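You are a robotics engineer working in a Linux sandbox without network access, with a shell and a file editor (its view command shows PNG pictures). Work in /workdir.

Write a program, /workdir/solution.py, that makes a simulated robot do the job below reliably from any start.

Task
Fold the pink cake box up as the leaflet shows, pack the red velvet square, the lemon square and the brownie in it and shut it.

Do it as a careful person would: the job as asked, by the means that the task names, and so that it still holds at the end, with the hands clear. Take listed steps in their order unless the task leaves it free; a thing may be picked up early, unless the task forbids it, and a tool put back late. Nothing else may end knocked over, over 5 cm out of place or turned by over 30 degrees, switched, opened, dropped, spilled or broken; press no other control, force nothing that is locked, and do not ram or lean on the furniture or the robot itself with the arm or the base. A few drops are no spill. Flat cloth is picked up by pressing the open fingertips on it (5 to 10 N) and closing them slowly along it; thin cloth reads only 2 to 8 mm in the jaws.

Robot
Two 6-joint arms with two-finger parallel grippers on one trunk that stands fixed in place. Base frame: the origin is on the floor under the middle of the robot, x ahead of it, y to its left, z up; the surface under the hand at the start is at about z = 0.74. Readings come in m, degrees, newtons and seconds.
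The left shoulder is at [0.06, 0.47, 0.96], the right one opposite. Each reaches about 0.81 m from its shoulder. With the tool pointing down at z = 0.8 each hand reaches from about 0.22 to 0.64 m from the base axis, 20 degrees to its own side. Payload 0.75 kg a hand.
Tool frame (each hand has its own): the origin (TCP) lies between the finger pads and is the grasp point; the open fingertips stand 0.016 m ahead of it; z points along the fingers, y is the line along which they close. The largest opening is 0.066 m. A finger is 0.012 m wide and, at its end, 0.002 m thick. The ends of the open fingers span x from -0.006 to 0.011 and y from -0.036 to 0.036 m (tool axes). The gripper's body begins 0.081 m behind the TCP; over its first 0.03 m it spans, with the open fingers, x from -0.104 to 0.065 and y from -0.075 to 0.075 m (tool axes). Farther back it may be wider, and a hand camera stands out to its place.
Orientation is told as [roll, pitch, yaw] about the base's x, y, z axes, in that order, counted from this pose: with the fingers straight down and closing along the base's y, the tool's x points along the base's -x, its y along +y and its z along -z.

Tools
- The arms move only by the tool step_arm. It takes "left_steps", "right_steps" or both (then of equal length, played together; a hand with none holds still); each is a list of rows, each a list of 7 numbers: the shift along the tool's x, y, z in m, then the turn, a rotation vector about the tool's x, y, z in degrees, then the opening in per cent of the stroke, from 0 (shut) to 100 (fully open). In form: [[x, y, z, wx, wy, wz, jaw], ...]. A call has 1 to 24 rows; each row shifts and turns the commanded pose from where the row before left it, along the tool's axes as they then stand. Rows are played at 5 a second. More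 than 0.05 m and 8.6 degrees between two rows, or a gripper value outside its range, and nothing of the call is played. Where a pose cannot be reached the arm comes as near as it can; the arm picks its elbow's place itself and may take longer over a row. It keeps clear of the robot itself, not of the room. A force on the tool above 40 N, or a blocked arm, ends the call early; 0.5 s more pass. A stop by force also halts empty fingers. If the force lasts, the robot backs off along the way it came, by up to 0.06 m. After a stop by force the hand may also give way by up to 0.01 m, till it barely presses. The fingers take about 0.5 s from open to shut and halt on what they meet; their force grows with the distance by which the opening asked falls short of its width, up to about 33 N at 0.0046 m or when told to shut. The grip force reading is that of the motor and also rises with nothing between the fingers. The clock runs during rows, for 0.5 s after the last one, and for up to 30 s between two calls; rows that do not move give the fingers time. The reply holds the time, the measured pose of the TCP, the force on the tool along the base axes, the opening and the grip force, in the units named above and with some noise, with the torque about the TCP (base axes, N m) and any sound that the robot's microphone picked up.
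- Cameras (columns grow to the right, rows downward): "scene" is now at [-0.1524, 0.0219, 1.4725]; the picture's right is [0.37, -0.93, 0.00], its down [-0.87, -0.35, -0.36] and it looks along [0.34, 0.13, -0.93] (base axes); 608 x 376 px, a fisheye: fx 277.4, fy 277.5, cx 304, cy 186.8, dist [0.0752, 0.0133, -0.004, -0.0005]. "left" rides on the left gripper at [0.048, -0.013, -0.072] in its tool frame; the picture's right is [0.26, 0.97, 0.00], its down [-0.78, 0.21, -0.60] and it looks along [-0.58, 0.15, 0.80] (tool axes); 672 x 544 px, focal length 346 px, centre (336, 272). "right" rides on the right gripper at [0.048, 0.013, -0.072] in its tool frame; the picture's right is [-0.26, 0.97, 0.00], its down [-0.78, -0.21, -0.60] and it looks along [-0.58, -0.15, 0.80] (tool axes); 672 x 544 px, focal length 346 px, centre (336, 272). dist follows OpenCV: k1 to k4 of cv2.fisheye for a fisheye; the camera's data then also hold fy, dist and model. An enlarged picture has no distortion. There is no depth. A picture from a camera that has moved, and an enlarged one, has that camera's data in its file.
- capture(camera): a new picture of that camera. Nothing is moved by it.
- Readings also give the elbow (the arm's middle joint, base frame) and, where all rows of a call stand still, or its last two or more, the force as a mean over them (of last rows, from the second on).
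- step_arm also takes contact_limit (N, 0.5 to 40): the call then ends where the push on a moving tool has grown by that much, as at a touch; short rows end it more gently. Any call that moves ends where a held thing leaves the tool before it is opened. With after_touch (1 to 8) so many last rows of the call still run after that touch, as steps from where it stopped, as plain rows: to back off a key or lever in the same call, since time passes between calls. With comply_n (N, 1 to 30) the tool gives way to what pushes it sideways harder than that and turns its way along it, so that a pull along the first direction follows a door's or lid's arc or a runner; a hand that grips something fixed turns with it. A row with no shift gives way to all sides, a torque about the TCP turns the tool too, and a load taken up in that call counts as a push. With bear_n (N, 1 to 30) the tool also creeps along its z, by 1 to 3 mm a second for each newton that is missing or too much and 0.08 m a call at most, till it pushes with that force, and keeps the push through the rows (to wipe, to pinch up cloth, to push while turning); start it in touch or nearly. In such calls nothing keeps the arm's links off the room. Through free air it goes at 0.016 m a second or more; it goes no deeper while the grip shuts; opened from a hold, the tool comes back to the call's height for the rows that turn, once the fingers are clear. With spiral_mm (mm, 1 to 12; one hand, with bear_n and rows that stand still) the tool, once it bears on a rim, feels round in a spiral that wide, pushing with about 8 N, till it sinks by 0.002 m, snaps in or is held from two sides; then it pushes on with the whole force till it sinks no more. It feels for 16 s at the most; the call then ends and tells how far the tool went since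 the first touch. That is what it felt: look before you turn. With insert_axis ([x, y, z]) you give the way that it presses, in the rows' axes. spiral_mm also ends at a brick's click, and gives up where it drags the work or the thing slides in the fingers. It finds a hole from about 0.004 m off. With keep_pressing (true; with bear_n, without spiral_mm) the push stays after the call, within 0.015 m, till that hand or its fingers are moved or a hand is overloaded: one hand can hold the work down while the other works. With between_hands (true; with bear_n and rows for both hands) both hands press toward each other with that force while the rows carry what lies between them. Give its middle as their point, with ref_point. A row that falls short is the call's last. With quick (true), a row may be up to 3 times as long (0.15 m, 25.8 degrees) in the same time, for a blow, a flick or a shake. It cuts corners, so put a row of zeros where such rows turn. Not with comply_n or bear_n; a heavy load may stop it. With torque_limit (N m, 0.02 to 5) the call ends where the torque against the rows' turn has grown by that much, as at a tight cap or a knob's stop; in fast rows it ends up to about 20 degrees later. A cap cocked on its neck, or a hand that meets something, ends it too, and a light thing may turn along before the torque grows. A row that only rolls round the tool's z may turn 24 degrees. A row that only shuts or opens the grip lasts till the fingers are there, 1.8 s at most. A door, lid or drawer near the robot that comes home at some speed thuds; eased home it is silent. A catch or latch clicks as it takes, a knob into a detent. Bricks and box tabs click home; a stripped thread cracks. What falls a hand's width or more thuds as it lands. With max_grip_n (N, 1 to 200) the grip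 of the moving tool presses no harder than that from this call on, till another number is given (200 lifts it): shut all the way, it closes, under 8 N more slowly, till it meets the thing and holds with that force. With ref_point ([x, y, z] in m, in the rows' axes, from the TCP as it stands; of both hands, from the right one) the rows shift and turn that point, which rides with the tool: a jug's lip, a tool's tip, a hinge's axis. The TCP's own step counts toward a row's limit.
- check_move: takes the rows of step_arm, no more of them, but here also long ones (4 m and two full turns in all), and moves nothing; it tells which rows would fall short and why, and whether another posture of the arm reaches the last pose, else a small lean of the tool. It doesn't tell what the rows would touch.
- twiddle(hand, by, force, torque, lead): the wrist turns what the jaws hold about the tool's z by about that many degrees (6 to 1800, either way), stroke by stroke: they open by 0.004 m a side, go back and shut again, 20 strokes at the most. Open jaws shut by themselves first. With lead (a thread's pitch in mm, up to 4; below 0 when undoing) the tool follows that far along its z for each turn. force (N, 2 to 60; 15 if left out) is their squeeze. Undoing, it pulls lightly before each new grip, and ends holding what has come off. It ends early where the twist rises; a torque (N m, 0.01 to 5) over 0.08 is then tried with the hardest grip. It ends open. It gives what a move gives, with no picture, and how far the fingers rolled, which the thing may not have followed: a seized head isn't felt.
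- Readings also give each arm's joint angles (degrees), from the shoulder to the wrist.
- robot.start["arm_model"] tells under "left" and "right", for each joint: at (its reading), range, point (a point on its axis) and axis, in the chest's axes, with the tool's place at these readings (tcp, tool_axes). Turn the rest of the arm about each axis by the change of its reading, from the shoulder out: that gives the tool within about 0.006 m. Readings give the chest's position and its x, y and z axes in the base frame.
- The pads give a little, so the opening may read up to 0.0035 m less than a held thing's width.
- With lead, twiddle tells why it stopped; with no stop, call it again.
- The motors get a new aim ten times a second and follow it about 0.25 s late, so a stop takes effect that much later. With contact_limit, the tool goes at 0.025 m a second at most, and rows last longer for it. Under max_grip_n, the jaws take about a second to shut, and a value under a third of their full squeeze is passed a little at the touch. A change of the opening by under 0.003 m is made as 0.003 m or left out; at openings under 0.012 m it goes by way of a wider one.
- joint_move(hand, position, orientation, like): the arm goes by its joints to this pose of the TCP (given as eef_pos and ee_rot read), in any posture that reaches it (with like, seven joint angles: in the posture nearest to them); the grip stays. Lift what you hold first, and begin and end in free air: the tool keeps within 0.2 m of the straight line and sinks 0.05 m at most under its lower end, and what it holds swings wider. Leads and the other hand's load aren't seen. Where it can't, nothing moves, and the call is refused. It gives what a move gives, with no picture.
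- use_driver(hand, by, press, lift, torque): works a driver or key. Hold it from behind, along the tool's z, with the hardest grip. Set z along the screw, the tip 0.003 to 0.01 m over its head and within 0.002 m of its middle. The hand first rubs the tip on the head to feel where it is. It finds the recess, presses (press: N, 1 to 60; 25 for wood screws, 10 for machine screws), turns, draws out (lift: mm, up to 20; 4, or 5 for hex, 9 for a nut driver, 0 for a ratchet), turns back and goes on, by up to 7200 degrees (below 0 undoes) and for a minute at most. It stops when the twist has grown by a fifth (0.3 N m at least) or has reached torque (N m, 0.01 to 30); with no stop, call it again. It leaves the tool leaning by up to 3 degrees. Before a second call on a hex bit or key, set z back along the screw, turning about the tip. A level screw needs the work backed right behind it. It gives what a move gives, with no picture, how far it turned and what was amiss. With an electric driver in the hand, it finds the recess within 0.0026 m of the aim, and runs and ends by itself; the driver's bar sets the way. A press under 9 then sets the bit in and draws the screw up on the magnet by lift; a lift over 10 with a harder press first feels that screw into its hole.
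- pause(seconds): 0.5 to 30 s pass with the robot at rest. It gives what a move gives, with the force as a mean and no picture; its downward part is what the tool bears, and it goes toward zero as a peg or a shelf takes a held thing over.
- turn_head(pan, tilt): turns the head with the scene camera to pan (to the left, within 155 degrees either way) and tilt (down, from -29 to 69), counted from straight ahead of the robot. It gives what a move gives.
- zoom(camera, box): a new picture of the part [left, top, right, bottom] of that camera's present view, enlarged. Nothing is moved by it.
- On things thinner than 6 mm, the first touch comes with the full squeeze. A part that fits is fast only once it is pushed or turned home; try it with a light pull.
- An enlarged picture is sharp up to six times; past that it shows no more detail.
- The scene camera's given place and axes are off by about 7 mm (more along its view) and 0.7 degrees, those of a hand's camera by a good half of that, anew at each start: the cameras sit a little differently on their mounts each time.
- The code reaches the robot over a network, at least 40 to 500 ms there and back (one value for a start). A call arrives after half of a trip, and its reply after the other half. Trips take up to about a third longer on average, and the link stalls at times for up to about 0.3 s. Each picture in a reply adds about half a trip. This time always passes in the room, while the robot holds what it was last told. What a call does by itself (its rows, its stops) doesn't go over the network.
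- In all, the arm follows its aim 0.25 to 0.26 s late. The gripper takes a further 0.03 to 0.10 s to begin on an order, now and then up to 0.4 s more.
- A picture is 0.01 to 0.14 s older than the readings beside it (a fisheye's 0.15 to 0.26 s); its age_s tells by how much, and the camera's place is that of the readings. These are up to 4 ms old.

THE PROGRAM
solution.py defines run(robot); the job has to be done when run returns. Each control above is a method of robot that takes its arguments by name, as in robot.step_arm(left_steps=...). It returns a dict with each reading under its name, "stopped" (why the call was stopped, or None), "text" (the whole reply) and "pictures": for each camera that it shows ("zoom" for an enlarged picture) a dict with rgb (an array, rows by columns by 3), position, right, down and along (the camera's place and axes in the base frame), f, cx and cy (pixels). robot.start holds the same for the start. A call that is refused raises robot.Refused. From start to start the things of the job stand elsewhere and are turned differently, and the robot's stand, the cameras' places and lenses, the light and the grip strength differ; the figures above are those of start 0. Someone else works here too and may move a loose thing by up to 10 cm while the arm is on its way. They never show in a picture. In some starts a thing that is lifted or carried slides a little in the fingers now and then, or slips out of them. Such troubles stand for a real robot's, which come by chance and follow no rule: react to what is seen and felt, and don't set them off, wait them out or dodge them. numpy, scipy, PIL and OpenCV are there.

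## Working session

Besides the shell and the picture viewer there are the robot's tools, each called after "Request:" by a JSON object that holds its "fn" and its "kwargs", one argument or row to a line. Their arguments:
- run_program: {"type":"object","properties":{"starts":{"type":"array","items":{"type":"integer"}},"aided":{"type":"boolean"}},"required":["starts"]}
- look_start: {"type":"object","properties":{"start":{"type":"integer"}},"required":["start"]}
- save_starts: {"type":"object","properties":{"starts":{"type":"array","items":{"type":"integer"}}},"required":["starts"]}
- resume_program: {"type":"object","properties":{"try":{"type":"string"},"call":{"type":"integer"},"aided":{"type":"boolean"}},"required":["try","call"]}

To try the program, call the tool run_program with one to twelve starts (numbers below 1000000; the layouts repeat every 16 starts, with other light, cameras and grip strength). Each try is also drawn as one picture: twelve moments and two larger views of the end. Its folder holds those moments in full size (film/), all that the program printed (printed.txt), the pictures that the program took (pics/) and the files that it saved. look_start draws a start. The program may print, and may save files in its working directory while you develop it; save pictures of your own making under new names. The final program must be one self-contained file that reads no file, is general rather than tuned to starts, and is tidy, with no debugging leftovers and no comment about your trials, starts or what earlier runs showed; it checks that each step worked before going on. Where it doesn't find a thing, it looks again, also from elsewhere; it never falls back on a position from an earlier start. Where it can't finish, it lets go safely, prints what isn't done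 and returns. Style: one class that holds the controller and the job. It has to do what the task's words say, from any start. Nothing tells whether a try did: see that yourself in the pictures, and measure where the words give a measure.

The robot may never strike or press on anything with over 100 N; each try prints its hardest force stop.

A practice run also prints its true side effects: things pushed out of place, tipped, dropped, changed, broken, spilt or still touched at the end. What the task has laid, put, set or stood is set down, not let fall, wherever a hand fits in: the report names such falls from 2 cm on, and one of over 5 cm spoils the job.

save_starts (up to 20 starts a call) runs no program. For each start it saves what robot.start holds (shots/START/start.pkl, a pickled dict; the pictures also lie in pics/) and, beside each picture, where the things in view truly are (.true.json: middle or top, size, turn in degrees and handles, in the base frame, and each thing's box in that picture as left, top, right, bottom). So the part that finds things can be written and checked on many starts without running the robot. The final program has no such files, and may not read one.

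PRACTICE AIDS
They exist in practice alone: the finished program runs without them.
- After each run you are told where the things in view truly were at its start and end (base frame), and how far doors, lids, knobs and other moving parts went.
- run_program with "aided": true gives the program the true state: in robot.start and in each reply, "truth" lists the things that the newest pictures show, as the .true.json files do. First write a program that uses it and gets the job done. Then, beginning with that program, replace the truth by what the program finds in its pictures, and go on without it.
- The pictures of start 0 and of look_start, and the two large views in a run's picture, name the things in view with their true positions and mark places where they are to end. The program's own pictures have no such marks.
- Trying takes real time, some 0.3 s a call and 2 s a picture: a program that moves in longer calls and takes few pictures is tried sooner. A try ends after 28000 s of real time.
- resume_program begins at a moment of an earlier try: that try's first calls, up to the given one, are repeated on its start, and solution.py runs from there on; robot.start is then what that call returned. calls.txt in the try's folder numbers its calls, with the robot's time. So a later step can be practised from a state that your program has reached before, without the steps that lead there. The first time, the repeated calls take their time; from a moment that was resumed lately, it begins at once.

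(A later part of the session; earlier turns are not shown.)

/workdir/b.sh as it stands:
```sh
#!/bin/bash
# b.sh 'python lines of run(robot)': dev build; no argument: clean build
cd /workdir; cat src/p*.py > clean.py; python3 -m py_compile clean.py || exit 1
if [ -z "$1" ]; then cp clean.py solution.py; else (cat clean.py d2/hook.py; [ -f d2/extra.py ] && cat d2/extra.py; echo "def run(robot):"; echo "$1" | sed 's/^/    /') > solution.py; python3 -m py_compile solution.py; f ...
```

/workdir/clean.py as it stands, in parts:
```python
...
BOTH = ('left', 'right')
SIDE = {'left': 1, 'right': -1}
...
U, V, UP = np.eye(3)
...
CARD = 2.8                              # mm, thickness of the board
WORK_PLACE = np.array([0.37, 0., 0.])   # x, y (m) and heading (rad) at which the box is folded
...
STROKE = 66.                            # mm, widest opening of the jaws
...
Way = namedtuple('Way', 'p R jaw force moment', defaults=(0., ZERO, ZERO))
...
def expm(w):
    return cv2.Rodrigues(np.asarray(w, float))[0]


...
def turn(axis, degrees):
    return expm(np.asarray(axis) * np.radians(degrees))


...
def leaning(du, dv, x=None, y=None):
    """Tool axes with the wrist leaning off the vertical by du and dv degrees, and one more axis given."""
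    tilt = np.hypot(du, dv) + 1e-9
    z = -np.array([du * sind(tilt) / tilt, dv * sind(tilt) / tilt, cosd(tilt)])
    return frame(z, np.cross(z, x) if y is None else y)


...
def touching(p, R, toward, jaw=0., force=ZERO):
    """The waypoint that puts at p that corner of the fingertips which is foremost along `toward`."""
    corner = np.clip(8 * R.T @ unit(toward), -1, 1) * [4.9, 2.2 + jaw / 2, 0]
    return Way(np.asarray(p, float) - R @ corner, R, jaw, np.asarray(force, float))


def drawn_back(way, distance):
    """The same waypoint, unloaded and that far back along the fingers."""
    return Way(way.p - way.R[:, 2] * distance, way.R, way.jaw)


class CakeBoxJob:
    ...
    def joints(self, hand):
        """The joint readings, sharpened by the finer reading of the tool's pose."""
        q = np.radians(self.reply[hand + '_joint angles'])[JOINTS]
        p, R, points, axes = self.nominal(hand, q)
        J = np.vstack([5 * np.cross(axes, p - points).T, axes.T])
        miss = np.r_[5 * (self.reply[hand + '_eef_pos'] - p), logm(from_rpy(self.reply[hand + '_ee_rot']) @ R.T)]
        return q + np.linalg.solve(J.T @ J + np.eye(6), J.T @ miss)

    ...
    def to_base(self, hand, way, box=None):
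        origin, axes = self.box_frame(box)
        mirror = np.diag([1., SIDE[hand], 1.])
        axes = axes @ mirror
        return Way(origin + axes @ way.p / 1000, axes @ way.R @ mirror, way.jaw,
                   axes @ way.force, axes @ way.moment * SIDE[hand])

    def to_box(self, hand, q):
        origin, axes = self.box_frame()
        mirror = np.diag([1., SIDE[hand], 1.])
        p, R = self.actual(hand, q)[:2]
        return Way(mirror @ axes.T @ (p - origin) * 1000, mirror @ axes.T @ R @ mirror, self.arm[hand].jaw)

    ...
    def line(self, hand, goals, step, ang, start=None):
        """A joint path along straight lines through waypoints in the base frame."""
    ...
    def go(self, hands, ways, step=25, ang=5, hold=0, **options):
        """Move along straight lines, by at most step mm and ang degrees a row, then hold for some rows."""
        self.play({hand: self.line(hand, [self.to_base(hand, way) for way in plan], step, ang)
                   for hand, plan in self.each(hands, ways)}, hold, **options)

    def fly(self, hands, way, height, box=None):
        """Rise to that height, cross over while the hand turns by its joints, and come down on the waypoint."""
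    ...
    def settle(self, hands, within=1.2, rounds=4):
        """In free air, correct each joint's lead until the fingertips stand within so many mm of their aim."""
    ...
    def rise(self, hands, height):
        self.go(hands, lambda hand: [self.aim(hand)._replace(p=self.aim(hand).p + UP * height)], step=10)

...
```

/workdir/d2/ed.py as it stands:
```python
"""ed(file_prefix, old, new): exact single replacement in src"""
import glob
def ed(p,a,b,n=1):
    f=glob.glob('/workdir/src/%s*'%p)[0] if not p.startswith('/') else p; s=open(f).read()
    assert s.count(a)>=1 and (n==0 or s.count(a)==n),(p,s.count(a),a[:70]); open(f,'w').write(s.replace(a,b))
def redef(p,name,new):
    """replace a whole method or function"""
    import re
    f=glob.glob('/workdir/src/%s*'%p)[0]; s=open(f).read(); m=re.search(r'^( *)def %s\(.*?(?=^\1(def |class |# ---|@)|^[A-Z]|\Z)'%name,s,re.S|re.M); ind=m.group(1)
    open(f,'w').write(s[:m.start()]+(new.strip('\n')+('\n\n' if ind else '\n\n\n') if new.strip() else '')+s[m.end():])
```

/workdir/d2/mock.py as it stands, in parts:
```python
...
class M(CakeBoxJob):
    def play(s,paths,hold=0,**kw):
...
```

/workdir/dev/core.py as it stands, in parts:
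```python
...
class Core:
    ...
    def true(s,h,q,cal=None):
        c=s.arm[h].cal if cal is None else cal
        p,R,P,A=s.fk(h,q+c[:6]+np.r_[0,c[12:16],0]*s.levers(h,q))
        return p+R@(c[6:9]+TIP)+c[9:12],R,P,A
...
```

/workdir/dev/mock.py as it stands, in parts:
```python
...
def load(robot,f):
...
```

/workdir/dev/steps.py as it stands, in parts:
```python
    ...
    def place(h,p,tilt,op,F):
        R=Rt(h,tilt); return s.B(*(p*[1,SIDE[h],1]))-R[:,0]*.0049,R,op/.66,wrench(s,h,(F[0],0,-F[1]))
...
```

```bash
cd /workdir && cat src/p4_fold.py
```

```text
    # ------------------------------------------------------------------ ways of handling the card

    def expect(self, changes):
        """Note the hinge angles that the next look should find if the step works."""
        self.expected.update(changes)

    def pinch(self, name, at, R, angles, lead=0., force=ZERO, moment=0., jaw=0.):
        """The waypoint that holds a panel at a place of the flat blank, turned ahead of it by `lead`."""
        Q, t = panel_poses({**self.angle, **angles})[name]
        axis = Q @ PANELS[name].axis
        return Way(Q @ [*at, CARD / 2] + t, turn(axis, lead) @ Q @ R, jaw, np.array(force, float), axis * moment)

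    def take_hold(self, hands, way, height, grip):
        """Come along the open fingers to the waypoint and pinch there."""
        plans = dict(self.each(hands, way))
        self.fly(hands, lambda hand: drawn_back(plans[hand], 38), height)
        self.go(hands, lambda hand: [plans[hand]], step=10, hold=1)
        self.settle(hands, rounds=2)
        self.set_jaws(hands, 0, 5, max_grip_n=grip)

    def pin_floor(self, hand, u=2, v=52, lean=-16):
        """Hold the floor down with both fingertips; return the call that takes the hand away again."""
        jaw = 26 if hand in self.locked else STROKE

        def way(z, v=v, force=0):
            R = leaning(lean, 0, x=U + .6 * V * (v > 200))
            return Way(np.array([u - z / 4, v, z]), R, jaw, -force * UP)

        self.fly(hand, way(85, 230), 90)
        self.go(hand, [way(85), way(14)], step=20, hold=1)
        self.settle(hand, 2)
        self.go(hand, [way(3.5), way(3.5, force=16)], step=4, hold=2)
        return lambda: self.go(hand, [way(4), way(20), way(85), way(85, 230)], step=20)

    def carry_box(self, way):
        """Take both hands, and the box with them, to the work place."""
        gap = WORK_PLACE - self.box
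        count = int((np.hypot(*gap[:2]) * 1000 + abs(gap[2]) * 140) / 5) + 1
        places = [self.box + gap * (k + 1) / count for k in range(count)]
        self.box = WORK_PLACE.copy()
        self.play({hand: self.line(hand, [self.to_base(hand, way, place) for place in places], 25, 8)
                   for hand in BOTH}, 2)

    def prise(self, hands, edge, out, R, span, top, press, grip, lift):
        """Lift a flat panel: one finger bears behind its crease, the other squeezes its edge, the hand rolls."""
        hinge = np.cross(out, UP)
        heel = np.array([*edge, CARD + 4.9 * abs(R[2, 0])]) - out * (span - 3)

        def way(roll, z, jaw, press=0., lift=0.):
            Q = turn(hinge, roll - np.degrees(CARD / span))
            half = Q @ out * (jaw or span - 3) / 2
            moment = np.cross(half, 2 * lift * Q @ UP + press * UP) / 1000
            return Way(heel + z * UP + half, Q @ R, jaw, -press * UP, moment)

        self.fly(hands, way(0, 7, span), 70)
        self.settle(hands, .8)
        self.go(hands, [way(0, -.3, span), way(0, -.3, span, press, -3)], step=2, hold=1)
        self.go(hands, [way(0, -.3, 0, press, -2)], hold=6, max_grip_n=grip)
        self.go(hands, [way(a, 0, 0, press, lift * min(1, a / 15)) for a in np.linspace(4, top, 12)], ang=2)
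        self.go(hands, [way(.7 * top, 0, 0, .8 * press), way(.4 * top, 0, 0, .5 * press),
                        way(.4 * top, 1, span), way(.3 * top, 4, STROKE), way(.2 * top, 45, STROKE)], step=10, ang=3)

    # ------------------------------------------------------------------ the leaflet's steps

    def slide_blank(self):
        flat = self.angle['back'] < 20
        way = touching((70, 95, 2) if flat else (0, 142, 2), leaning(0, 24, x=-U), -UP)
        self.fly(BOTH, drawn_back(way, 14), 100)
        self.settle(BOTH, 2)
        self.go(BOTH, [way, way._replace(force=-12 * UP)], step=4, hold=2)
        self.carry_box(way._replace(force=-12 * UP))
        self.rise(BOTH, 25)

    def shift_box(self):
        """Move the standing box by its side walls."""
        def way(z, jaw):
            return Way(np.array([0, 104.5, z]), leaning(0, 8, x=-U), jaw)

        self.take_hold(BOTH, way(42, 33), 90, 15)
        self.go(BOTH, [way(45, 0)])
        self.carry_box(way(45, 0))
        self.go(BOTH, [way(42, 0)], hold=1)
        self.let_go(BOTH, 33, 50)

    def prise_front(self):
        now = self.angle['front']
        self.expect({'front': now + 16})
        self.prise(BOTH, (-44 - 58 * cosd(now), 95), -U, leaning(0, 18, y=U), STROKE, 48, 16, 12, 3.5)

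    def roll_front(self):
        """Pinch the front wall with both hands and bend it well past upright, so that it stays up."""
        now, top = self.angle['front'], 143
        self.expect({'front': 75})
        lean = max(-14, now - 90)
        edge = np.array([-44 - 58 * cosd(now), 96, CARD / 2 + 58 * sind(now)])
        depth = min(26, (edge[2] - 5) / cosd(lean))

        def axes(lean):
            return turn(V, lean) @ leaning(0, 17, y=U)

        def way(a, load=1.):
            R = axes(min(46, a - 90 + 6 * load))
            jaw, over = np.interp(a, [128, 135, 150], [0, 9, 16]), np.interp(a, [100, 130], [0, 1])
            p = np.array([-44 - (58 - depth) * cosd(a), 96, CARD / 2 + (58 - depth) * sind(a)])
            return Way(p + R[:, 1] * max(jaw / 2 - CARD / 2, 0), R, jaw,
                       load * U - (6 + 3 * over) * max(load, .3) * UP, .16 * load * (1 - over) * V)

        R = axes(lean)
        start = Way(edge - turn(V, lean) @ UP * depth + R[:, 1] * np.interp(now, [30, 65], [20, 0]), R, STROKE)
        self.fly(BOTH, drawn_back(start, depth + 16), 90)
        self.go(BOTH, [start], step=8, hold=1)
        self.go(BOTH, [way(lean + 85, 0)], step=5, hold=5, max_grip_n=30)
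        self.go(BOTH, [way(a) for a in np.linspace(lean + 88, top, 14)], ang=3, hold=1)
        self.go(BOTH, [way(80 + k * (top - 80), k) for k in np.linspace(1, 0, 8)], ang=4, hold=1)
        self.let_go(BOTH, 30, 65)

    def prise_wing(self):
        now = self.angle['right wing']
        self.expect({'right wing': now + 8})
        self.prise('right', (151, 97.2 + 47.8 * cosd(now)), V, leaning(-34, 0, y=V), 59, 30, 14, 10, 3)

    def roll_back(self):
        """Take the lid by its right wing and swing it, and the back wall with it, far over the floor."""
        top = 148
        self.expect({'back': 78, 'right wing': 10, 'front': self.angle['front']})

        def way(a, load=1.):
            skew = np.interp(a, [10, 60, 110, 150], [8, 32, 32, 22])
            force = [np.interp(a, [5, 20, 60, 75, 90, 105, 125, 150], f) * load for f in (
                [0, -1.5, -4.5, -4.5, -3.5, -2, -1, 0], [0] * 8, [0, 4, 0, -5, -11, -12, -10, -8])]
            angles = {'back': a, 'lid': np.interp(a, [0, 20, 110, 150], [0, 5, 6, 12]) * load,
                      'left wing': np.interp(a, [10, 30, 60, 90, 150], [53, 42, 28, 12, -30])}
            return self.pinch('left wing', (140, 119), frame((-sind(skew), -cosd(skew), 0), UP), angles, force=force)

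        def scoop(u, v, z):
            return touching((u, v, z), leaning(0, 46, y=UP), -UP, 46)

        unpin = self.pin_floor('left', -2, -10, -20)
        self.fly('right', scoop(150, 156, 6), 70)
        self.settle('right')
        self.go('right', [scoop(150, 138, 5), scoop(148, 130, 10), scoop(144, 124, 20), scoop(142, 116, 20)], step=3)
        self.go('right', [way(10, 0)], step=3, hold=5, max_grip_n=20)
        self.go('right', [way(a) for a in (15, *range(20, 91, 10))], step=8, ang=4, hold=1)
        unpin()
        self.go('right', [way(a) for a in np.linspace(98, top, 8)], step=8, ang=4, hold=1)
        self.go('right', [way(a, max(.15, (a - 95) / (top - 95))) for a in np.linspace(top - 8, 96, 7)], step=8, ang=4)
        self.let_go('right', STROKE, 80)

    def sweep_ear(self, hand, wall):
        """Sweep an ear inward with the shut fingertips."""
        g, leans = (-1, [6, 6, 10]) if wall == 'front' else (1, [12, 0, -8])
        self.expect({f'{hand} {wall} ear': 70, wall: self.angle[wall]})

        def way(a, r=29, gap=0, force=0.):
            Q, t = panel_poses({wall: self.angle[wall] + 6 * cosd(a) * (gap == 0)})[wall]
            normal = Q @ [0, -sind(a), cosd(a)]
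            p = Q @ [62 * g, 105 + r * cosd(a), CARD / 2 + r * sind(a)] + t - normal * (CARD / 2 + gap)
            R = leaning(np.interp(a, [0, 70, 150], leans), 42, x=-U)
            return touching(p, R, normal * [1, 1, 0], force=normal * force)

        self.fly(hand, way(0, 56, 20), 70)
        self.go(hand, [way(0, 29, 16)], step=10)
        self.go(hand, [way(a, force=2.5 * min(1, a / 15)) for a in range(0, 136, 15)], step=5, hold=1)
        self.go(hand, [way(a) for a in (120, 105, 90, 75)] + [way(65, 29, 8), way(65, 45, 45)], step=8)

    def fold_ears(self, hand):
        unpin = self.pin_floor(OTHER[hand])
        for wall in ('front', 'back'):
            if self.angle[f'{hand} {wall} ear'] < EAR_IN:
                self.sweep_ear(hand, wall)
        unpin()

    def side_edge(self, hand):
        """Where the free edge of a side's inner wall is."""
        return side_point(*(self.angle[f'{hand} {part}'] for part in ('outer', 'top', 'inner')), 54.6)[0]

    def prise_side(self, hand):
        self.expect({hand + ' inner': self.angle[hand + ' inner'] + 9, hand + ' outer': 0})
        self.prise(hand, (-22, self.side_edge(hand)[1]), V, leaning(-16, 0, y=V), 59, 32, 18, 14, 6)

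    def lift_side(self, hand):
        """Scoop a side up from below with one finger, so that it stays part way up."""
        self.expect({hand + ' outer': 31, hand + ' inner': 12})

        def way(v, z, lean=38, force=ZERO):
            return touching((-8, v, z), leaning(6, lean, x=-U), -UP, STROKE, force)

        def swung(a):
            r = np.interp(a, [10, 40], [109, 102])
            return way(108 + r * cosd(a), r * sind(a), np.interp(a, [0, 30, 80], [38, 44, 34]),
                       (0, -2 * sind(a), 2 * cosd(a)))

        unpin = self.pin_floor(OTHER[hand])
        self.fly(hand, way(238, 6), 70)
        self.settle(hand, .7)
        self.go(hand, [way(232, 3), way(224, 3, force=-V), way(222, 8, force=UP - 2 * V),
                       way(218, 18, force=2 * UP - 2 * V)], step=3)
        self.go(hand, [swung(a) for a in range(14, 81, 6)], step=6, hold=1)
        self.go(hand, [way(108 + 102 * cosd(a), 102 * sind(a)) for a in (60, 45, 30)] + [way(250, 70)], step=15)
        unpin()

    def roll_side(self, hand):
        """Stand the outer wall up, roll the inner wall over the ears and squeeze the two together."""
        outer, top, inner = (self.angle[f'{hand} {part}'] for part in ('outer', 'top', 'inner'))
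        self.expect({hand + ' outer': 90, hand + ' top': 88, hand + ' inner': 92, 'front': self.angle['front']})

        def way(outer, top, inner, r, gap=0, force=3):
            p, normal = side_point(outer, top, inner, r, gap)
            bend = outer + top + inner
            lean = np.interp(bend, [100, 180, 220, 260], [36, 28, 16, 4])
            R = leaning(np.interp(bend, [200, 260], [0, -14]), lean, x=-U)
            backing = np.interp(bend, [110, 150, 180, 230, 250, 270], [120, 128, 124, 120, 113, 110])
            jaw = np.clip((backing - p[1]) / cosd(lean), 0, STROKE) * (bend > 115)
            return Way(p + R[:, 1] * (jaw / 2 + np.interp(bend, [140, 220], [2.2, 0])), R, jaw,
                       normal * force * (gap == 0))

        unpin = self.pin_floor(OTHER[hand])
        self.fly(hand, way(outer, top, inner, 68, 14), 70)
        self.go(hand, [way(outer, top, inner, 42, 12), way(outer, top, inner, 42, 1)], step=8)
        self.go(hand, [way(outer + 10, top + 4, inner + 3, 42, 0, 1)] + [way(*stage) for stage in (
            (55, 6, 18, 40, 0, 2), (70, 8, 20, 40), (88, 10, 22, 40), (90, 22, 32, 42), (90, 35, 35, 43),
            (86, 50, 40, 44), (82, 62, 45, 45), (80, 72, 52, 46), (80, 78, 60, 47), (84, 82, 68, 48),
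            (88, 85, 78, 49, 0, 1))], step=6, hold=1)
        self.go(hand, [way(90, 85, 95, 49, 0, 0)._replace(jaw=0)], step=3, hold=6, max_grip_n=200)
        self.set_jaws(hand, 20, 3)
        self.rise(hand, 70)
        unpin()

    def seat_tab(self, hand):
        """Press on a side wall's top until its tab clicks into the slot."""
        def way(z, force=0):
            return Way(np.array([0., 101, z]), leaning(-10, 0, x=V), 0, -force * UP)

        self.expect({hand + ' outer': 90})
        self.fly(hand, way(75), 90)
        self.settle(hand)
        self.go(hand, [way(64), way(60, 14)], step=2, hold=3)
        self.go(hand, [way(62), way(90)], step=10)

    def stand_front(self):
        """Bring the front wall upright, where the ears' friction keeps it."""
        now = self.angle['front']
        self.expect({'front': 90})

        def way(a, *load, **jaw):
            return self.pinch('front', (-77, 30), frame((cosd(12), -sind(12), 0), UP), {'front': a}, *load, **jaw)

        self.take_hold('left', way(now, 8, jaw=36), 110, 200)
        self.go('left', [way(now + 5, 5, -5 * UP, .1), way(max(80, now + 5), 7, -10 * UP, .3),
                         way(88, 8, -10 * UP, .35)], step=5, ang=3, hold=2)
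        self.go('left', [way(85, 0, -3 * UP)])
        self.let_go('left', 20, 50)

    def fold_flap(self):
        """Bend the tuck flap over with both hands; it is left springy, which later holds the lid shut."""
        now, top, rest = self.angle['flap'], 118, 65
        self.expect({'flap': 61, 'back': self.angle['back']})

        def way(a, load=0., jaw=0):
            return self.pinch('flap', (218, 70), frame((-cosd(70), -sind(70), 0), UP), {'flap': a},
                              6 * load, (-1, 0, -4) if load else ZERO, .18 * load, jaw)

        self.take_hold(BOTH, way(now, jaw=40), 150, 30)
        self.go(BOTH, [way(a, min(1, (a - now) / 20)) for a in np.linspace(now + 6, top, 15)], step=8, ang=4, hold=1)
        self.go(BOTH, [way(rest + k * (top - rest), k) for k in (.75, .5, .25, .01)], step=8, ang=4)
        self.let_go(BOTH, 15, 60)

    def fold_wings(self):
        """Bend both wings past square, one after the other, while the other hand steadies the lid."""
        top, rest = 104, 56
        self.expect({'left wing': 54, 'right wing': 54, 'back': self.angle['back']})

        def way(a, load=0., jaw=0):
            return self.pinch('left wing', (146, 126), frame((-cosd(44), -sind(44), 0), -UP), {'left wing': a},
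                              5 * load, (-1, 0, -3) if load else ZERO, .15 * load, jaw)

        self.take_hold(BOTH, lambda hand: way(self.angle[hand + ' wing'], jaw=40), 130, 25)
        self.go(BOTH, lambda hand: [way(a, 1) for a in np.linspace(self.angle[hand + ' wing'], rest, 5)[1:]],
                step=8, ang=4, hold=1)
        for hand in BOTH:
            self.go(hand, [way(a, 1) for a in np.linspace(rest + 8, top, 5)], step=8, ang=4, hold=1)
            self.go(hand, [way(rest + k * (top - rest), k) for k in (.75, .5, .25, .01)], step=8, ang=4)
        self.let_go(BOTH, 15, 60)

    def tuck_wings(self):
        """Fold the wings flat on the lid, so that they stay square to it, and raise the lid by them."""
        R = frame((-sind(14), -cosd(14), 0), UP)
        self.expect({'left wing': 100, 'right wing': 100, 'back': 89, 'lid': 6})

        def way(a, gap=0., push=0., **angles):
            normal = np.array([0, -sind(a), cosd(a)])
            p = np.array([149, 97.2 + 36 * cosd(a), CARD / 2 + 36 * sind(a)]) - normal * (CARD / 2 + gap)
            jaw = np.clip(p[2] - np.interp(a, [100, 125, 165], [-8, -4, 0]), 0, STROKE)
            Q, t = panel_poses({**self.angle, **angles})['lid']
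            return Way(Q @ (p - UP * jaw / 2) + t, Q @ R, jaw, Q @ (normal * [1, 1, 0]) * push)

        def beside(v, height, jaw):
            Q, t = panel_poses({'back': 89, 'lid': 2})['lid']
            return Way(Q @ [149, v, height] + t, Q @ R, jaw)

        now = {hand: self.angle[hand + ' wing'] for hand in BOTH}
        self.fly(BOTH, lambda hand: drawn_back(way(now[hand], 1), 25), 130)
        self.go(BOTH, lambda hand: [drawn_back(way(now[hand], 1), 3)], step=8)
        self.settle(BOTH, rounds=2)
        self.go(BOTH, lambda hand: [way(a, 0, 3.5 * min(1, (a - now[hand]) / 30))
                                    for a in np.linspace(now[hand] + 8, 160, 11)], step=6, hold=1, max_grip_n=200)
        self.set_jaws(BOTH, 0, 5)
        back = self.angle['back']
        self.go(BOTH, [way(172, back=back + k * (90 - back), lid=lid)._replace(jaw=0, force=-U - 6 * UP)
                       for k, lid in ((.3, 8), (.65, 12), (1, 11), (.95, 2))], step=8, hold=1)
        self.go(BOTH, [beside(63, 10, 26), beside(68, 25, STROKE)], step=4, hold=2)
        self.go(BOTH, [beside(135, 25, STROKE)], step=15)

    def shut_lid(self):
        """Straddle the lid's front crease, curl the flap in and steer it down behind the front wall."""
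        flap, start = self.angle['flap'], self.angle['back'] + self.angle['lid'] - 90
        self.expect({'lid': 85, 'flap': 95})
        hinge = np.array([43, 68, 59.4])

        def along(a):
            return np.array([-sind(a), 0, cosd(a)])

        def way(tip, tilt, jaw, force):
            R = turn(V, -tilt) @ leaning(0, 29, y=U)
            return Way(tip - 4.9 * R[:, 0], R, jaw, np.array([force[0], 0, -force[1]], float))

        def steer(lid, flap, tilt, force, gap=0):
            ridge = hinge + 84.2 * along(lid)
            outer = ridge + 28 * along(lid + flap) + (CARD / 2 + gap) * along(lid + flap - 90)
            across, normal = along(tilt - 90), along(lid - 90)
            jaw = np.clip((CARD / 2 + gap - (outer - ridge) @ normal) / (across @ normal), 0, 64)
            return way(outer + across * jaw / 2, tilt, jaw, force)

        def push(lid, tilt, force, gap=0):
            inner = hinge + 54 * along(lid) + (CARD / 2 + gap) * along(lid - 90)
            return way(inner - along(tilt - 90) * 32, tilt, 64, (0, force))

        self.fly(BOTH, steer(start, flap, -18, (0, 0), 12), 190)
        self.settle(BOTH, rounds=2)
        self.go(BOTH, [steer(*stage) for stage in (
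            (start, flap + 10, -18, (0, 1)), (start + 3, 88, -18, (0, 3)), (start + 8, 105, -14, (.5, 4)),
            (start + 12, 118, -8, (1, 4)), (30, 116, -2, (1, 4)), (40, 116, 2, (1, 4)), (47, 116, 5, (1, 4)),
            (54, 114, 6, (1.5, 4)), (60, 111, 7, (1.5, 4)), (65, 108, 8, (1, 4)))], step=5, hold=1, max_grip_n=200)
        self.go(BOTH, [push(67, 4, 4), push(78, 0, 5), push(90, 0, 7)], step=4, hold=2)
        self.go(BOTH, [push(90, 0, 0), push(90, 0, 0, 15), push(90, 0, 0, 60)], step=6)

    def press_lid(self):
        def way(z, force=0):
            return touching((-26, 55, z), leaning(0, 16, x=-U), -UP, 0, -force * UP)

        self.expect({'lid': 90})
        self.fly(BOTH, way(95), 115)
        self.settle(BOTH, rounds=2)
        self.go(BOTH, [way(72), way(58, 5), way(57, 9)], step=3, hold=3)
        self.go(BOTH, [way(60, 1), way(70), way(100)], step=5)
```

```bash
cd /workdir && cat src/p5_cakes.py src/p6_job.py; cat d2/mock.py; cat zs.sh; cat mont.py
```

```text
    # ------------------------------------------------------------------ cakes

    def clear_cakes(self):
        pass

    def pack_cakes(self):
        pass

    # ------------------------------------------------------------------ the job

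    def attempt(self, action, *arguments):
        """Do one action, get free if it goes wrong, and look at the result."""
        try:
            action(*arguments)
        except Trouble as trouble:
            print(f'{action.__name__}: {trouble}')
            self.back_off()
        self.look()

    def ensure(self, goal, next_action, tries):
        """Do what next_action() names, until it names nothing more."""
        for _ in range(tries):
            action = next_action()
            if not action:
                return
            self.attempt(*action)
        if next_action():
            raise Trouble(goal)

    def strayed(self, distance, degrees):
        gap = self.box - WORK_PLACE
        return np.hypot(*gap[:2]) * 1000 > distance or abs(np.degrees(gap[2])) > degrees

    def get_bearings(self):
        self.rest()
        self.reply = self.robot.turn_head(pan=0, tilt=50)
        self.head.fisheye = self.robot.capture(camera='scene')['pictures']['scene']
        for _ in range(3):
            if not self.find_blank():
                continue
            surveyed = self.survey()
            self.rest()
            if surveyed:
                view = self.box_view()
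                self.align_head_camera(view)
                if self.track(view)[1] < .02:
                    return
            self.head.error, self.head.backdrop = np.zeros(6), None
        raise Trouble('the flat box was not found')

    def next_for_front(self):
        if self.angle['front'] < 60:
            if self.strayed(12, 4):
                return self.slide_blank,
            return (self.prise_front,) if self.angle['front'] < 26 else (self.roll_front,)

    def next_for_back(self):
        if self.angle['back'] < 60:
            return (self.prise_wing,) if self.angle['right wing'] < 10 else (self.roll_back,)

    def next_for_ears(self):
        for hand in BOTH:
            if min(self.angle[hand + ' front ear'], self.angle[hand + ' back ear']) < EAR_IN:
                return (self.slide_blank,) if self.strayed(20, 6) else (self.fold_ears, hand)

    def next_for_sides(self):
        for hand in ('right', 'left'):
            if hand not in self.locked:
                if self.angle[hand + ' outer'] > 80:
                    return self.lock_side, hand
                if not self.locked and self.strayed(20, 6):
                    return self.slide_blank,
                if self.angle[hand + ' outer'] > 18:
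                    return self.roll_side, hand
                return (self.prise_side, hand) if self.side_edge(hand)[2] < 6 else (self.lift_side, hand)

    def lock_side(self, hand):
        self.seat_tab(hand)
        self.locked.add(hand)

    def next_for_lid_parts(self):
        if self.strayed(12, 4):
            return self.shift_box,
        if self.angle['front'] < 85:
            return self.stand_front,
        if self.angle['flap'] < 45:
            return self.fold_flap,
        if min(self.angle['left wing'], self.angle['right wing']) < 40:
            return self.fold_wings,

    def next_for_shutting(self):
        if self.angle['lid'] > 60:
            return None
        if self.strayed(12, 4) and self.angle['back'] < 80:
            return self.shift_box,
        if min(self.angle['left wing'], self.angle['right wing']) < 88:
            return self.tuck_wings,
        return self.shut_lid,

    def raise_front(self):
        self.ensure('the front wall is not up', self.next_for_front, 8)

    def raise_back(self):
        self.ensure('the back wall is not up', self.next_for_back, 6)

    def turn_ears_in(self):
        self.ensure('the ears are not folded in', self.next_for_ears, 7)

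    def lock_sides(self):
        self.ensure('the side walls are not locked', self.next_for_sides, 18)

    def fold_lid_parts(self):
        self.ensure('the tuck flap and the wings are not folded', self.next_for_lid_parts, 10)

    def shut(self):
        self.ensure('the lid is not shut', self.next_for_shutting, 6)
        self.attempt(self.press_lid)

    def steps(self):
        return [self.get_bearings, self.clear_cakes, self.raise_front, self.raise_back, self.turn_ears_in,
                self.lock_sides, self.fold_lid_parts, self.pack_cakes, self.shut]

    def run(self):
        try:
            for step in self.steps():
                step()
        except Trouble as trouble:
            print('Not done:', trouble)


def run(robot):
    CakeBoxJob(robot).run()
"""dry run of the fold primitives with perfect tracking: python3 d2/mock.py [dx dy dheading] [names]"""
import cv2,sys,os,pickle,numpy as np,itertools,traceback
from scipy.spatial import cKDTree
os.chdir('/tmp'); exec(compile(''.join(open('/workdir/src/'+f).read() for f in sorted(os.listdir('/workdir/src')) if f.startswith('p')),'/workdir/clean.py','exec'))
def boxpts(x,y,z,d=10):
    A=[np.linspace(a,b,int((b-a)/d)+2) for a,b in(x,y,z)]; P=np.array(list(itertools.product(*A))); return P[((P==P.min(0))|(P==P.max(0))).any(1)]
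BODY=np.vstack([boxpts((-38,22),(-75,75),(-123,-97)),boxpts((22,66),(-24,24),(-115,-92)),boxpts((-122,-70),(-22,22),(-162,-113)),boxpts((-70,20),(-25,25),(-162,-123)),boxpts((-32,32),(-32,32),(-250,-162),15)])
def cloud(s,h,q,jaw):
    F=[(x,g*(jaw/2+y),-d) for d in range(0,97,8) for g in(1,-1) for x in(-4.9-.35*min(d,70),0,4.9+.25*min(d,70)) for y in(.09*min(d,60),2.2+.42*min(d,55))]
    p,R,P,A=s.actual(h,q); return p+np.vstack([BODY,F])@R.T/1000
class Mock:
    class Refused(Exception): pass
    def __init__(m): m.start=pickle.load(open('/workdir/shots/7/start.pkl','rb')); m.n=0; m.rows=0
    def reply(m,**kw):
        m.n+=1; m.rows+=len(kw.get('left_steps',kw.get('right_steps',[]))); r=dict(m.start); r['stopped']=None
        for h in BOTH:
            q=m.s.arm[h].q; p,R=m.s.nominal(h,q)[:2]; r[h+'_eef_pos']=p; r[h+'_ee_rot']=to_rpy(R); r[h+'_joint angles']=np.degrees(np.insert(q,2,0)); r[h+'_opening']=m.s.arm[h].jaw/1000
        return r
    def __getattr__(m,k): return m.reply
seen={}; LOW=[]
class M(CakeBoxJob):
    def play(s,paths,hold=0,**kw):
        fr=[f for f in traceback.extract_stack() if f.filename.endswith('clean.py')]; where=fr[0].name+':%d'%fr[0].lineno+(' '+fr[-1].name if fr[-1].name!='go' else ''); o,Rb=s.box_frame(); last={h:s.arm[h].q for h in BOTH}
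        for k in range(max(map(len,paths.values()))):
            st={h:paths[h][min(k,len(paths[h])-1)][:2] if h in paths else (s.arm[h].q,s.arm[h].jaw) for h in BOTH}; C={h:cloud(s,h,*st[h]) for h in BOTH}; n=len(BODY)
            D={'hands':(cKDTree(C['left']).query(C['right'],distance_upper_bound=.03)[0].min(),.015)}
            for h in paths:
                X=C[h]; q=st[h][0]; D['table']=min(D.get('table',(1,)),(X[:n,2].min()-.74,.012)); D[h+' platform']=(np.maximum(X[:,0]-.185,X[:,2]-.843).min(),.006)
                D[h+' j4']=(abs(np.degrees(q[4]))/1e3,.012); L=s.arm[h].limits; g=np.degrees(np.minimum(q-L[:,0],L[:,1]-q)); D[h+' limit%d'%g.argmin()]=(g.min()/1e3,.006)
                D[h+' jump']=(-np.degrees(np.abs(q-last[h]).max())/1e3,-.02); last[h]=q; LOW.append(X[X[:,2]<.778][:,:2])
                for nm,(Q,t) in panel_poses(s.angle).items():
                    if Q[2,2]<.97:
                        Y=((X[:None if 'fly' in where else n]-o)@Rb*1000-t)@Q; near=Y[(np.abs(Y[:,2]-1.4)<6)&(panel_at(Y)==list(PANELS).index(nm))]
                        if len(near): D[h+' '+nm]=(np.abs(near[:,2]-1.4).min()/1e3,.006)
            for k2,(d,lim) in D.items():
                if d<lim: seen[where,k2]=min(seen.get((where,k2),1),d)
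        super().play(paths,hold,**kw)
def S(**k): return {(g+' ' if n not in('front','back','lid','flap') else '')+n.replace('_',' '):v for n,v in k.items() for g in BOTH}
def side(h,**k): return {h+' '+n.replace('_',' '):v for n,v in k.items()}
W=S(front=66,back=76); E=dict(W,**S(front_ear=75,back_ear=50)); UPS=dict(outer=90,top=88,inner=92,front_ear=90,back_ear=90); RL=dict(E,**side('right',**UPS)); BX=dict(S(front=65,back=70,**UPS)); BF=dict(BX,front=90,flap=61,**S(wing=54))
CASES=[('slide_blank',(),{}),('prise_front',(),{}),('prise_front',(),S(front=18)),('roll_front',(),S(front=30)),('roll_front',(),S(front=56)),('prise_wing',(),S(front=75)),('roll_back',(),S(front=75,wing=14)),('slide_blank',(),W),('fold_ears',('left',),W),('fold_ears',('right',),W),
 ('prise_side',('right',),E),('lift_side',('right',),E),('roll_side',('right',),dict(E,**side('right',outer=31,inner=12))),('seat_tab',('right',),RL),('lift_side',('left',),RL),('roll_side',('left',),dict(RL,**side('left',outer=31,inner=12))),
 ('shift_box',(),BX),('stand_front',(),BX),('fold_flap',(),dict(BX,front=90)),('fold_wings',(),dict(BX,front=90,flap=61)),('shift_box',(),BF),('tuck_wings',(),BF),('shut_lid',(),dict(BF,back=89,lid=6,**S(wing=100))),('press_lid',(),dict(BF,back=90,lid=85,flap=90,**S(wing=95)))]
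def fresh():
    m=Mock(); s=m.s=M(m); s.reply=m.reply(); s.rest(); seen.clear(); return s
def report(name):
    out={}
    for (w,k),d in seen.items(): out.setdefault(w,[]).append('%s %.0f'%(k.replace('left','L').replace('right','R'),d*1e3))
    for w,v in out.items(): print('  ',w,', '.join(v))
    seen.clear()
if __name__=='__main__':
    nums=[float(a) for a in sys.argv[1:] if not a[0].isalpha()] or [0,0,0]; names=[a for a in sys.argv[1:] if a[0].isalpha()]; tot=0
    for name,args,ang in CASES:
        if names and name not in names: continue
        s=fresh(); s.box=WORK_PLACE+np.array(nums)*[.001,.001,np.pi/180]; s.angle.update(ang); s.locked={h for h in BOTH if s.angle[h+' outer']>80}
        try: getattr(s,name)(*args); s.angle.update(s.expected); s.rest()
        except Trouble as e: print('TROUBLE',name,e,[f.lineno for f in traceback.extract_tb(e.__traceback__)][1:3])
        report(name); tot+=s.robot.rows
    print('rows',tot); pickle.dump(np.vstack(LOW),open('/tmp/low.pk','wb'))
#!/bin/bash
# zs.sh run first count [cols scale]: montage of zoom pictures of a run
cd /workdir; f=($(ls runs/$1_*/pics/*_zoom.png)); python3 mont.py /tmp/m.png ${4:-3} ${5:-0.7} ${f[@]:$2:$3}; echo ${#f[@]}
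#!/usr/bin/env python3
"""mont.py out cols scale files... : montage"""
import sys
from PIL import Image, ImageDraw
out,cols,sc=sys.argv[1],int(sys.argv[2]),float(sys.argv[3]); fs=sys.argv[4:]
ims=[Image.open(f).convert('RGB') for f in fs]
ims=[i.resize((int(i.width*sc),int(i.height*sc)),Image.LANCZOS) for i in ims]
w=max(i.width for i in ims);h=max(i.height for i in ims)
W=Image.new('RGB',(w*cols,h*((len(ims)+cols-1)//cols)))
for k,i in enumerate(ims):
    ImageDraw.Draw(i).text((3,3),fs[k].split('/')[-1][:-4],fill=(0,255,0))
    W.paste(i,((k%cols)*w,(k//cols)*h))
W.save(out)
```

```bash
cd /workdir && cat > /tmp/e.py <<'EOF'
exec(open('d2/ed.py').read())
redef('p4','carry_box','''
    def carry_box(self, way):
        """Take both hands, each at way(hand, heading of the box), and the box with them to the work place."""
        gap = WORK_PLACE - self.box
        count = int((np.hypot(*gap[:2]) * 1000 + abs(gap[2]) * 140) / 5) + 1
        places = [self.box + gap * (k + 1) / count for k in range(count)]
        self.box = WORK_PLACE.copy()
        self.play({hand: self.line(hand, [self.to_base(hand, way(hand, place[2]), place) for place in places], 25, 8)
                   for hand in BOTH}, 2)
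''')
redef('p4','slide_blank','''
    def slide_blank(self):
        """Slide the blank to the work place under the fingertips of both hands."""
        spot = (70, 95, 2) if self.angle['back'] < 20 else (0, 142, 2)

        def way(hand, heading=self.box[2], force=12):
            R = expm(-SIDE[hand] * heading * UP) @ leaning(0, 16, x=-U)
            return touching(spot, R, -UP, force=-force * UP)

        self.fly(BOTH, lambda hand: drawn_back(way(hand), 14), 100)
        self.settle(BOTH, 2)
        self.go(BOTH, lambda hand: [way(hand, force=0), way(hand)], step=4, hold=2)
        self.carry_box(way)
        self.rise(BOTH, 25)
''')
ed('p4',"self.carry_box(way(45, 0))","self.carry_box(lambda *_: way(45, 0))")
EOF
python3 /tmp/e.py; python3 d2/mock.py -48 -63 39 slide_blank; python3 d2/mock.py 40 75 -24 slide_blank;  python3 d2/mock.py -70 75 -24 slide_blank; python3 d2/mock.py -70 -20 30 slide_blank; python3 d2/mock.py; ls shots; python3 - <<'EOF'
import json,glob,numpy as np
for s in range(16):
    T=json.load(open(glob.glob(f'/workdir/shots/{s}/pics/*scene*.true.json')[0]))
    T=T if isinstance(T,list) else T.get('things',T)
    o=[]
    for t in T:
        n=t['name']
        if n=='pink cake box' or 'square' in n or 'brownie' in n: o.append('%s %s %d'%(n[:4],np.round(t['centre'][:2],3),t['yaw']+(90 if n[0]=='p' else 0)))
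    print(s,*o)
EOF
```

```text
   slide_blank:835 fly L flap 1, L platform -5, L lid 1, L L wing 2
   slide_blank:837 L platform -18, L lid 0, L L wing 1
   slide_blank:838 carry_box L platform -15, R R wing 0, L L wing 0
rows 174
   slide_blank:837 R R wing 1
   slide_blank:838 carry_box R lid 0, R flap 0, R R wing 0, L L wing 0
rows 162
   slide_blank:835 fly R platform -5
   slide_blank:837 R platform -9, R R wing 1
   slide_blank:838 carry_box R platform -5, R R wing 0
rows 170
   slide_blank:835 fly L platform -5
   slide_blank:837 L platform -19, L L wing 1
   slide_blank:838 carry_box L platform -18, L L wing 1
rows 163
   roll_back:909 R limit5 5
   fold_ears:937 L L wing 2
   fold_ears:937 R R wing 2
   roll_side:987 hands 13
   roll_side:991 hands 13
   roll_side:992 hands 15
   roll_side:993 hands 14
   roll_side:994 hands 14
   roll_side:987 hands 13
   roll_side:991 hands 13, L flap 6
   roll_side:992 hands 15, L flap 6
   roll_side:993 hands 14
   roll_side:994 hands 14
   tuck_wings:1070 table 11
   tuck_wings:1072 table 9
   tuck_wings:1074 table 9
   tuck_wings:1076 table 9
   shut_lid:1111 L flap 4, R flap 4
   shut_lid:1112 L flap 4, R flap 4
rows 2671
0
1
10
11
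12
13
14
15
2
3
4
5
6
7
8
9
0 pink [ 0.397 -0.014] 11 red  [0.295 0.29 ] 57 lemo [0.461 0.26 ] -25 brow [ 0.338 -0.296] -91
1 pink [0.399 0.019] 5 red  [0.498 0.305] 150 lemo [0.528 0.227] -46 brow [ 0.497 -0.285] 37
2 pink [0.331 0.067] 20 red  [0.415 0.312] -31 lemo [0.556 0.323] -55 brow [ 0.433 -0.281] 74
3 pink [ 0.35  -0.027] 14 red  [0.345 0.232] 17 lemo [0.465 0.226] -23 brow [ 0.602 -0.301] 108
4 pink [ 0.344 -0.013] 16 red  [0.379 0.278] -54 lemo [0.47  0.243] -130 brow [ 0.396 -0.29 ] 150
5 pink [0.335 0.01 ] -10 red  [0.286 0.252] 4 lemo [0.524 0.233] 53 brow [ 0.48  -0.317] -157
6 pink [ 0.334 -0.056] 16 red  [0.399 0.254] -17 lemo [0.297 0.242] 77 brow [ 0.281 -0.306] -174
7 pink [ 0.347 -0.011] 8 red  [0.338 0.334] 145 lemo [0.418 0.264] 124 brow [ 0.433 -0.307] -84
8 pink [ 0.413 -0.035] 10 red  [0.308 0.24 ] 134 lemo [0.501 0.222] 172 brow [ 0.337 -0.419] 106
9 pink [0.342 0.   ] 20 red  [0.431 0.288] -36 lemo [0.355 0.249] 86 brow [ 0.306 -0.29 ] -101
10 pink [0.303 0.033] 2 red  [0.379 0.292] -137 lemo [0.563 0.298] 59 brow [ 0.319 -0.297] 73
11 pink [ 0.319 -0.016] 8 red  [0.329 0.267] -53 lemo [0.465 0.267] 84 brow [ 0.424 -0.316] -95
12 pink [ 0.322 -0.063] 39 red  [0.284 0.225] 105 lemo [0.474 0.258] -20 brow [ 0.246 -0.279] -2
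13 pink [0.347 0.011] -24 red  [0.294 0.311] -76 lemo [0.469 0.316] 116 brow [ 0.552 -0.286] 126
14 pink [0.402 0.035] 2 red  [0.496 0.223] -120 lemo [0.522 0.317] -155 brow [ 0.422 -0.312] 91
15 pink [0.35  0.075] -13 red  [0.542 0.236] -141 lemo [0.487 0.317] -159 brow [ 0.299 -0.285] 21
```

```bash
cd /workdir && ./b.sh "s=begin(robot); s.limit=5; s.watch('prise_front',2); s.watch('roll_front',3); play(s,None,'raise_front')" && echo ok
```

```text
ok
```

Request:
{"fn": "run_program", "kwargs": {
  "starts": [7],
  "aided": true
}}

```text
start 7: the program ran to its end; ended at 180 s after 123 calls; force stops 0; side effects: none; picture: runs/054_start7/film.png
truly, at the start (base frame, m): pink cake box middle [0.347, -0.011, 0.741], turned -82.0 degrees; red velvet square middle [0.338, 0.334, 0.755], turned 145.0 degrees; pink cake box inside top [0.351, -0.011, 0.743], turned -82.0 degrees; lemon square middle [0.418, 0.264, 0.754], turned 124.0 degrees; brownie middle [0.433, -0.307, 0.752], turned -84.0 degrees; pink cake box front wall middle [0.275, -0.021, 0.741], turned to -0.0 degrees (shut 90.0, open 0.0); pink cake box right front ear middle [0.294, -0.144, 0.741], turned to -0.0 degrees (shut 90.0, open 0.0); pink cake box right outer wall middle [0.367, -0.147, 0.741], turned to -0.0 degrees (shut 90.0, open 0.0); pink cake box right wall top middle [0.371, -0.179, 0.741], turned to -0.0 degrees (shut 90.0, open 0.0); pink cake box back wall middle [0.42, -0.001, 0.741], turned to -0.0 degrees (shut 90.0, open 0.0); pink cake box right back ear middle [0.436, -0.124, 0.741], turned to 0.0 degrees (shut 90.0, open 0.0); pink cake box left front ear middle [0.259, 0.101, 0.741], turned to -0.0 degrees (shut 90.0, open 0.0); pink cake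 box right inner wall middle [0.376, -0.211, 0.741], turned to 0.0 degrees (shut 90.0, open 0.0); pink cake box left outer wall middle [0.328, 0.125, 0.741], turned to -0.0 degrees (shut 90.0, open 0.0); pink cake box left back ear middle [0.401, 0.121, 0.741], turned to 0.0 degrees (shut 90.0, open 0.0); pink cake box lid middle [0.491, 0.009, 0.741], turned to -0.0 degrees (shut 90.0, open 0.0)
truly, at the end (base frame, m): pink cake box middle [0.376, 0.0, 0.742], turned -87.0 degrees; red velvet square middle [0.338, 0.334, 0.755], turned 145.0 degrees; pink cake box inside top [0.38, 0.0, 0.743], turned -87.0 degrees; lemon square middle [0.418, 0.264, 0.754], turned 124.0 degrees; brownie middle [0.433, -0.307, 0.752], turned -84.0 degrees; butter cube middle [0.315, -0.433, 0.757], turned -85.0 degrees; butter plate middle [0.315, -0.46, 0.744], turned -90.0 degrees; butter cube middle [0.315, -0.487, 0.757], turned -94.0 degrees; creaming paddle middle [0.445, -0.46, 0.786], turned 0.0 degrees; push pop lid middle [0.43, 0.473, 0.754], turned -90.0 degrees; pink cake box left inner wall middle [0.367, 0.201, 0.742], turned to -0.0 degrees (shut 90.0, open 0.0); pink cake box right inner wall middle [0.385, -0.201, 0.742], turned to -0.0 degrees (shut 90.0, open 0.0); push pop lid middle [0.52, 0.473, 0.754], turned -90.0 degrees; pink cake box left wall top middle [0.368, 0.17, 0.742], turned to -0.0 degrees (shut 90.0, open 0.0); pink cake box right wall top middle [0.384, -0.17, 0.742], turned to -0.0 degrees (shut 90.0, open 0.0); swirl-topped sponge middle [0.437, 0.572, 0.766], turned -90.0 degrees
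truly, parts that move: pink cake box front wall turns from 90 (shut) to 0 (open) degrees: -0 at the start, -0 to 65.5 on the way, 32 at the end; pink cake box right front ear turns from 90 (shut) to 0 (open) degrees: -0 at the start, -1.6 to -0 on the way, -1.5 at the end; pink cake box right outer wall turns from 90 (shut) to 0 (open) degrees: -0 at the start, -0 to 0.3 on the way, 0 at the end; pink cake box right wall top turns from 90 (shut) to 0 (open) degrees: -0 at the start, -0 to -0 on the way, -0 at the end; pink cake box back wall turns from 90 (shut) to 0 (open) degrees: -0 at the start, -0 to -0 on the way, 0 at the end; pink cake box right back ear turns from 90 (shut) to 0 (open) degrees: 0 at the start, 0 to 0.1 on the way, 0 at the end; pink cake box left front ear turns from 90 (shut) to 0 (open) degrees: -0 at the start, -0.2 to -0 on the way, -0.2 at the end; pink cake box right inner wall turns from 90 (shut) to 0 (open) degrees: 0 at the start, 0 to 0 on the way, -0 at the end
#49  |  | -26,-11,8 off[-3.1 -0.  -0.3] 
#56 slide_blank |  | -10,-6,2 
   L819.0  | | d0,0,0 t0 l-1,2,0 F2,-3,24 o66 r-1,1,0 F6,6,23 o65
   L820.0  | | d-1,0,0 t0 l-2,3,0 F-4,5,28 o55 r-2,1,0 F-3,-4,24 o60
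   L821.0  | F2 | d-18,-2,1 t0 l1,8,-12 F2,-6,7 o6 r1,10,-13 F-2,1,8 o8
   L821.1  | | d-17,-3,0 t0 l-1,17,-24 F-14,6,11 o0 r-4,18,-26 F-15,-4,12 o0
   L822.0  | | d-21,-5,0 t0 l0,11,-9 F11,-8,-3 o0 r-2,9,-10 F11,9,-6 o0
   L822.1  | | d13,-1,1 t0 l0,2,-1 F9,-10,-5 o66 r0,0,0 F10,10,-5 o66
#75 prise_front | F5? | 2,-7,3 
   L819.0  | | d1,0,0 t0 l-2,0,0 F2,-2,21 o66 r-2,2,0 F4,6,16 o66
   L820.0  | | d-1,0,0 t0 l-1,1,0 F2,1,21 o59 r-2,2,0 F-7,-5,19 o59
   L821.0  | F25 | d-1,0,0 t0 l-2,1,-2 F-8,1,19 o56 r-4,3,-4 F-12,0,20 o55
   L821.1  | F46 | d-1,0,0 t0 l-3,1,-3 F-13,-1,22 o55 r-5,4,-6 F-23,-3,29 o55
   L822.0  | F20 | d4,1,0 t0 l-1,2,0 F7,-9,1 o48 r0,5,-2 F10,12,-2 o54
   L822.1  | F17 | d6,2,1 t0 l1,0,1 F10,-10,-5 o66 r1,2,-1 F11,10,-5 o66
#94 prise_front | F19 | 6,-5,4 
   L819.0  | | d2,0,0 t0 l2,-1,0 F2,-2,18 o66 r-2,0,0 F7,10,17 o66
   L820.0  | | d-1,-1,0 t0 l1,0,0 F-4,3,20 o60 r-4,2,-1 F-6,-3,20 o53
   L821.0  | F43 | d0,-1,0 t0 l-2,1,-3 F-11,2,20 o51 r-4,3,-4 F-12,0,19 o50
   L821.1  | F66 | d0,-1,0 t0 l-3,2,-5 F-18,0,26 o49 r-6,4,-7 F-23,-5,28 o50
   L822.0  | Rfe-2 F46 | d3,-1,0 t0 l2,1,2 F6,-5,5 o42 r1,7,-3 F11,10,1 o45
   L822.1  | F32 | d7,2,1 t0 l2,-4,-1 F10,-10,-5 o66 r1,0,1 F11,10,-5 o66
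#113 prise_front | F34 | 12,-3,5 
#123 slide_blank |  | 2,0,2 
NOT DONE: dev limit 
end #123 sim 180s real 199s cpu 10s
```

```bash
cd /workdir && cat > /tmp/e.py <<'EOF'
exec(open('d2/ed.py').read())
redef('p4','prise','''
    def prise(self, hands, edge, out, R, span, top, press, grip, lift):
        """Lift a flat panel: one finger bears behind its crease, the other squeezes its edge, the hand rolls."""
        hinge = np.cross(out, UP)
        corner = 4.9 * abs(R[2, 0])
        heel = np.array([*edge, CARD + corner]) - out * span

        def nudge(gap, z, press=0.):
            Q = turn(hinge, -6)
            half = Q @ out * span / 2
            return Way(np.array([*edge, z + corner]) + out * gap - half, Q @ R, span,
                       -press * UP, np.cross(half, -press * UP) / 1000)

        def way(roll, z, jaw, press=0., lift=0.):
            Q = turn(hinge, roll - np.degrees(CARD / span))
            half = Q @ out * (jaw or span - 1) / 2
            moment = np.cross(half, 2 * lift * Q @ UP + press * UP) / 1000
            return Way(heel + z * UP + half, Q @ R, jaw, -press * UP, moment)

        heel -= out * 2
        self.fly(hands, nudge(6, 7), 70)
        self.settle(hands, .8)
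        self.go(hands, [nudge(6, 0, 2), nudge(-2, 0, 2)._replace(force=-2 * UP - 2 * out)], step=2, hold=1)
        self.go(hands, [way(0, -.3, span, 3, -2), way(0, -.3, span, press, -3)], step=2, ang=2, hold=1)
        self.go(hands, [way(0, -.3, 0, press, -2)], hold=6, max_grip_n=grip)
        self.go(hands, [way(a, 0, 0, press, lift * min(1, a / 15)) for a in np.linspace(4, top, 12)], ang=2)
        self.go(hands, [way(.7 * top, 0, 0, .8 * press), way(.4 * top, 0, 0, .5 * press),
                        way(.4 * top, 1, span), way(.3 * top, 4, STROKE), way(.2 * top, 45, STROKE)], step=10, ang=3)
''')
redef('p4','carry_box','''
    def carry_box(self, way):
        """Take both hands, each at way(hand, heading of the box), and the box with them to the work place."""
        gap = WORK_PLACE - self.box
        count = int((np.hypot(*gap[:2]) * 1000 + abs(gap[2]) * 140) / 5) + 1
        places = [self.box + gap * (k + 1) / count for k in range(count)]
        self.box = WORK_PLACE.copy()
        self.play({hand: self.line(hand, [self.to_base(hand, way(hand, place[2]), place) for place in places], 25, 8)
                   for hand in BOTH}, 2)

        def beyond(hand):
            goal = way(hand, 0)
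            return [goal._replace(p=goal.p + (goal.p - self.to_box(hand, self.joints(hand)).p) * [1, 1, 0])]

        self.go(BOTH, beyond, step=5, hold=2)
        self.box = WORK_PLACE.copy()
''')
EOF
python3 /tmp/e.py; sed -n '/def carry_box/,/def prise/p' src/p4_fold.py | tail -8
```

```text
        def beyond(hand):
            goal = way(hand, 0)
            return [goal._replace(p=goal.p + (goal.p - self.to_box(hand, self.joints(hand)).p) * [1, 1, 0])]

        self.go(BOTH, beyond, step=5, hold=2)
        self.box = WORK_PLACE.copy()

    def prise(self, hands, edge, out, R, span, top, press, grip, lift):
```

```bash
cd /workdir && cat > /tmp/e.py <<'EOF'
exec(open('d2/ed.py').read())
ed('p4',"""step=5, hold=2)
        self.box = WORK_PLACE.copy()
""","""step=5, hold=2)
""")
ed('p4',"- out * span\n\n        def nudge","- out * (span + 2)\n\n        def nudge")
ed('p4',"        heel -= out * 2\n","")
EOF
python3 /tmp/e.py; python3 d2/mock.py prise_front prise_wing prise_side slide_blank shift_box; ls runs/054_start7/*.pkl;  ./b.sh "s=begin(robot,'054/49'); s.limit=5; s.watch('prise_front',1); s.watch('roll_front',3); play(s,'raise_front','raise_front')" && echo ok
```

```text
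rows 628
runs/054_start7/s049.pkl
runs/054_start7/s056.pkl
runs/054_start7/s075.pkl
runs/054_start7/s094.pkl
runs/054_start7/s113.pkl
runs/054_start7/s123.pkl
ok
```

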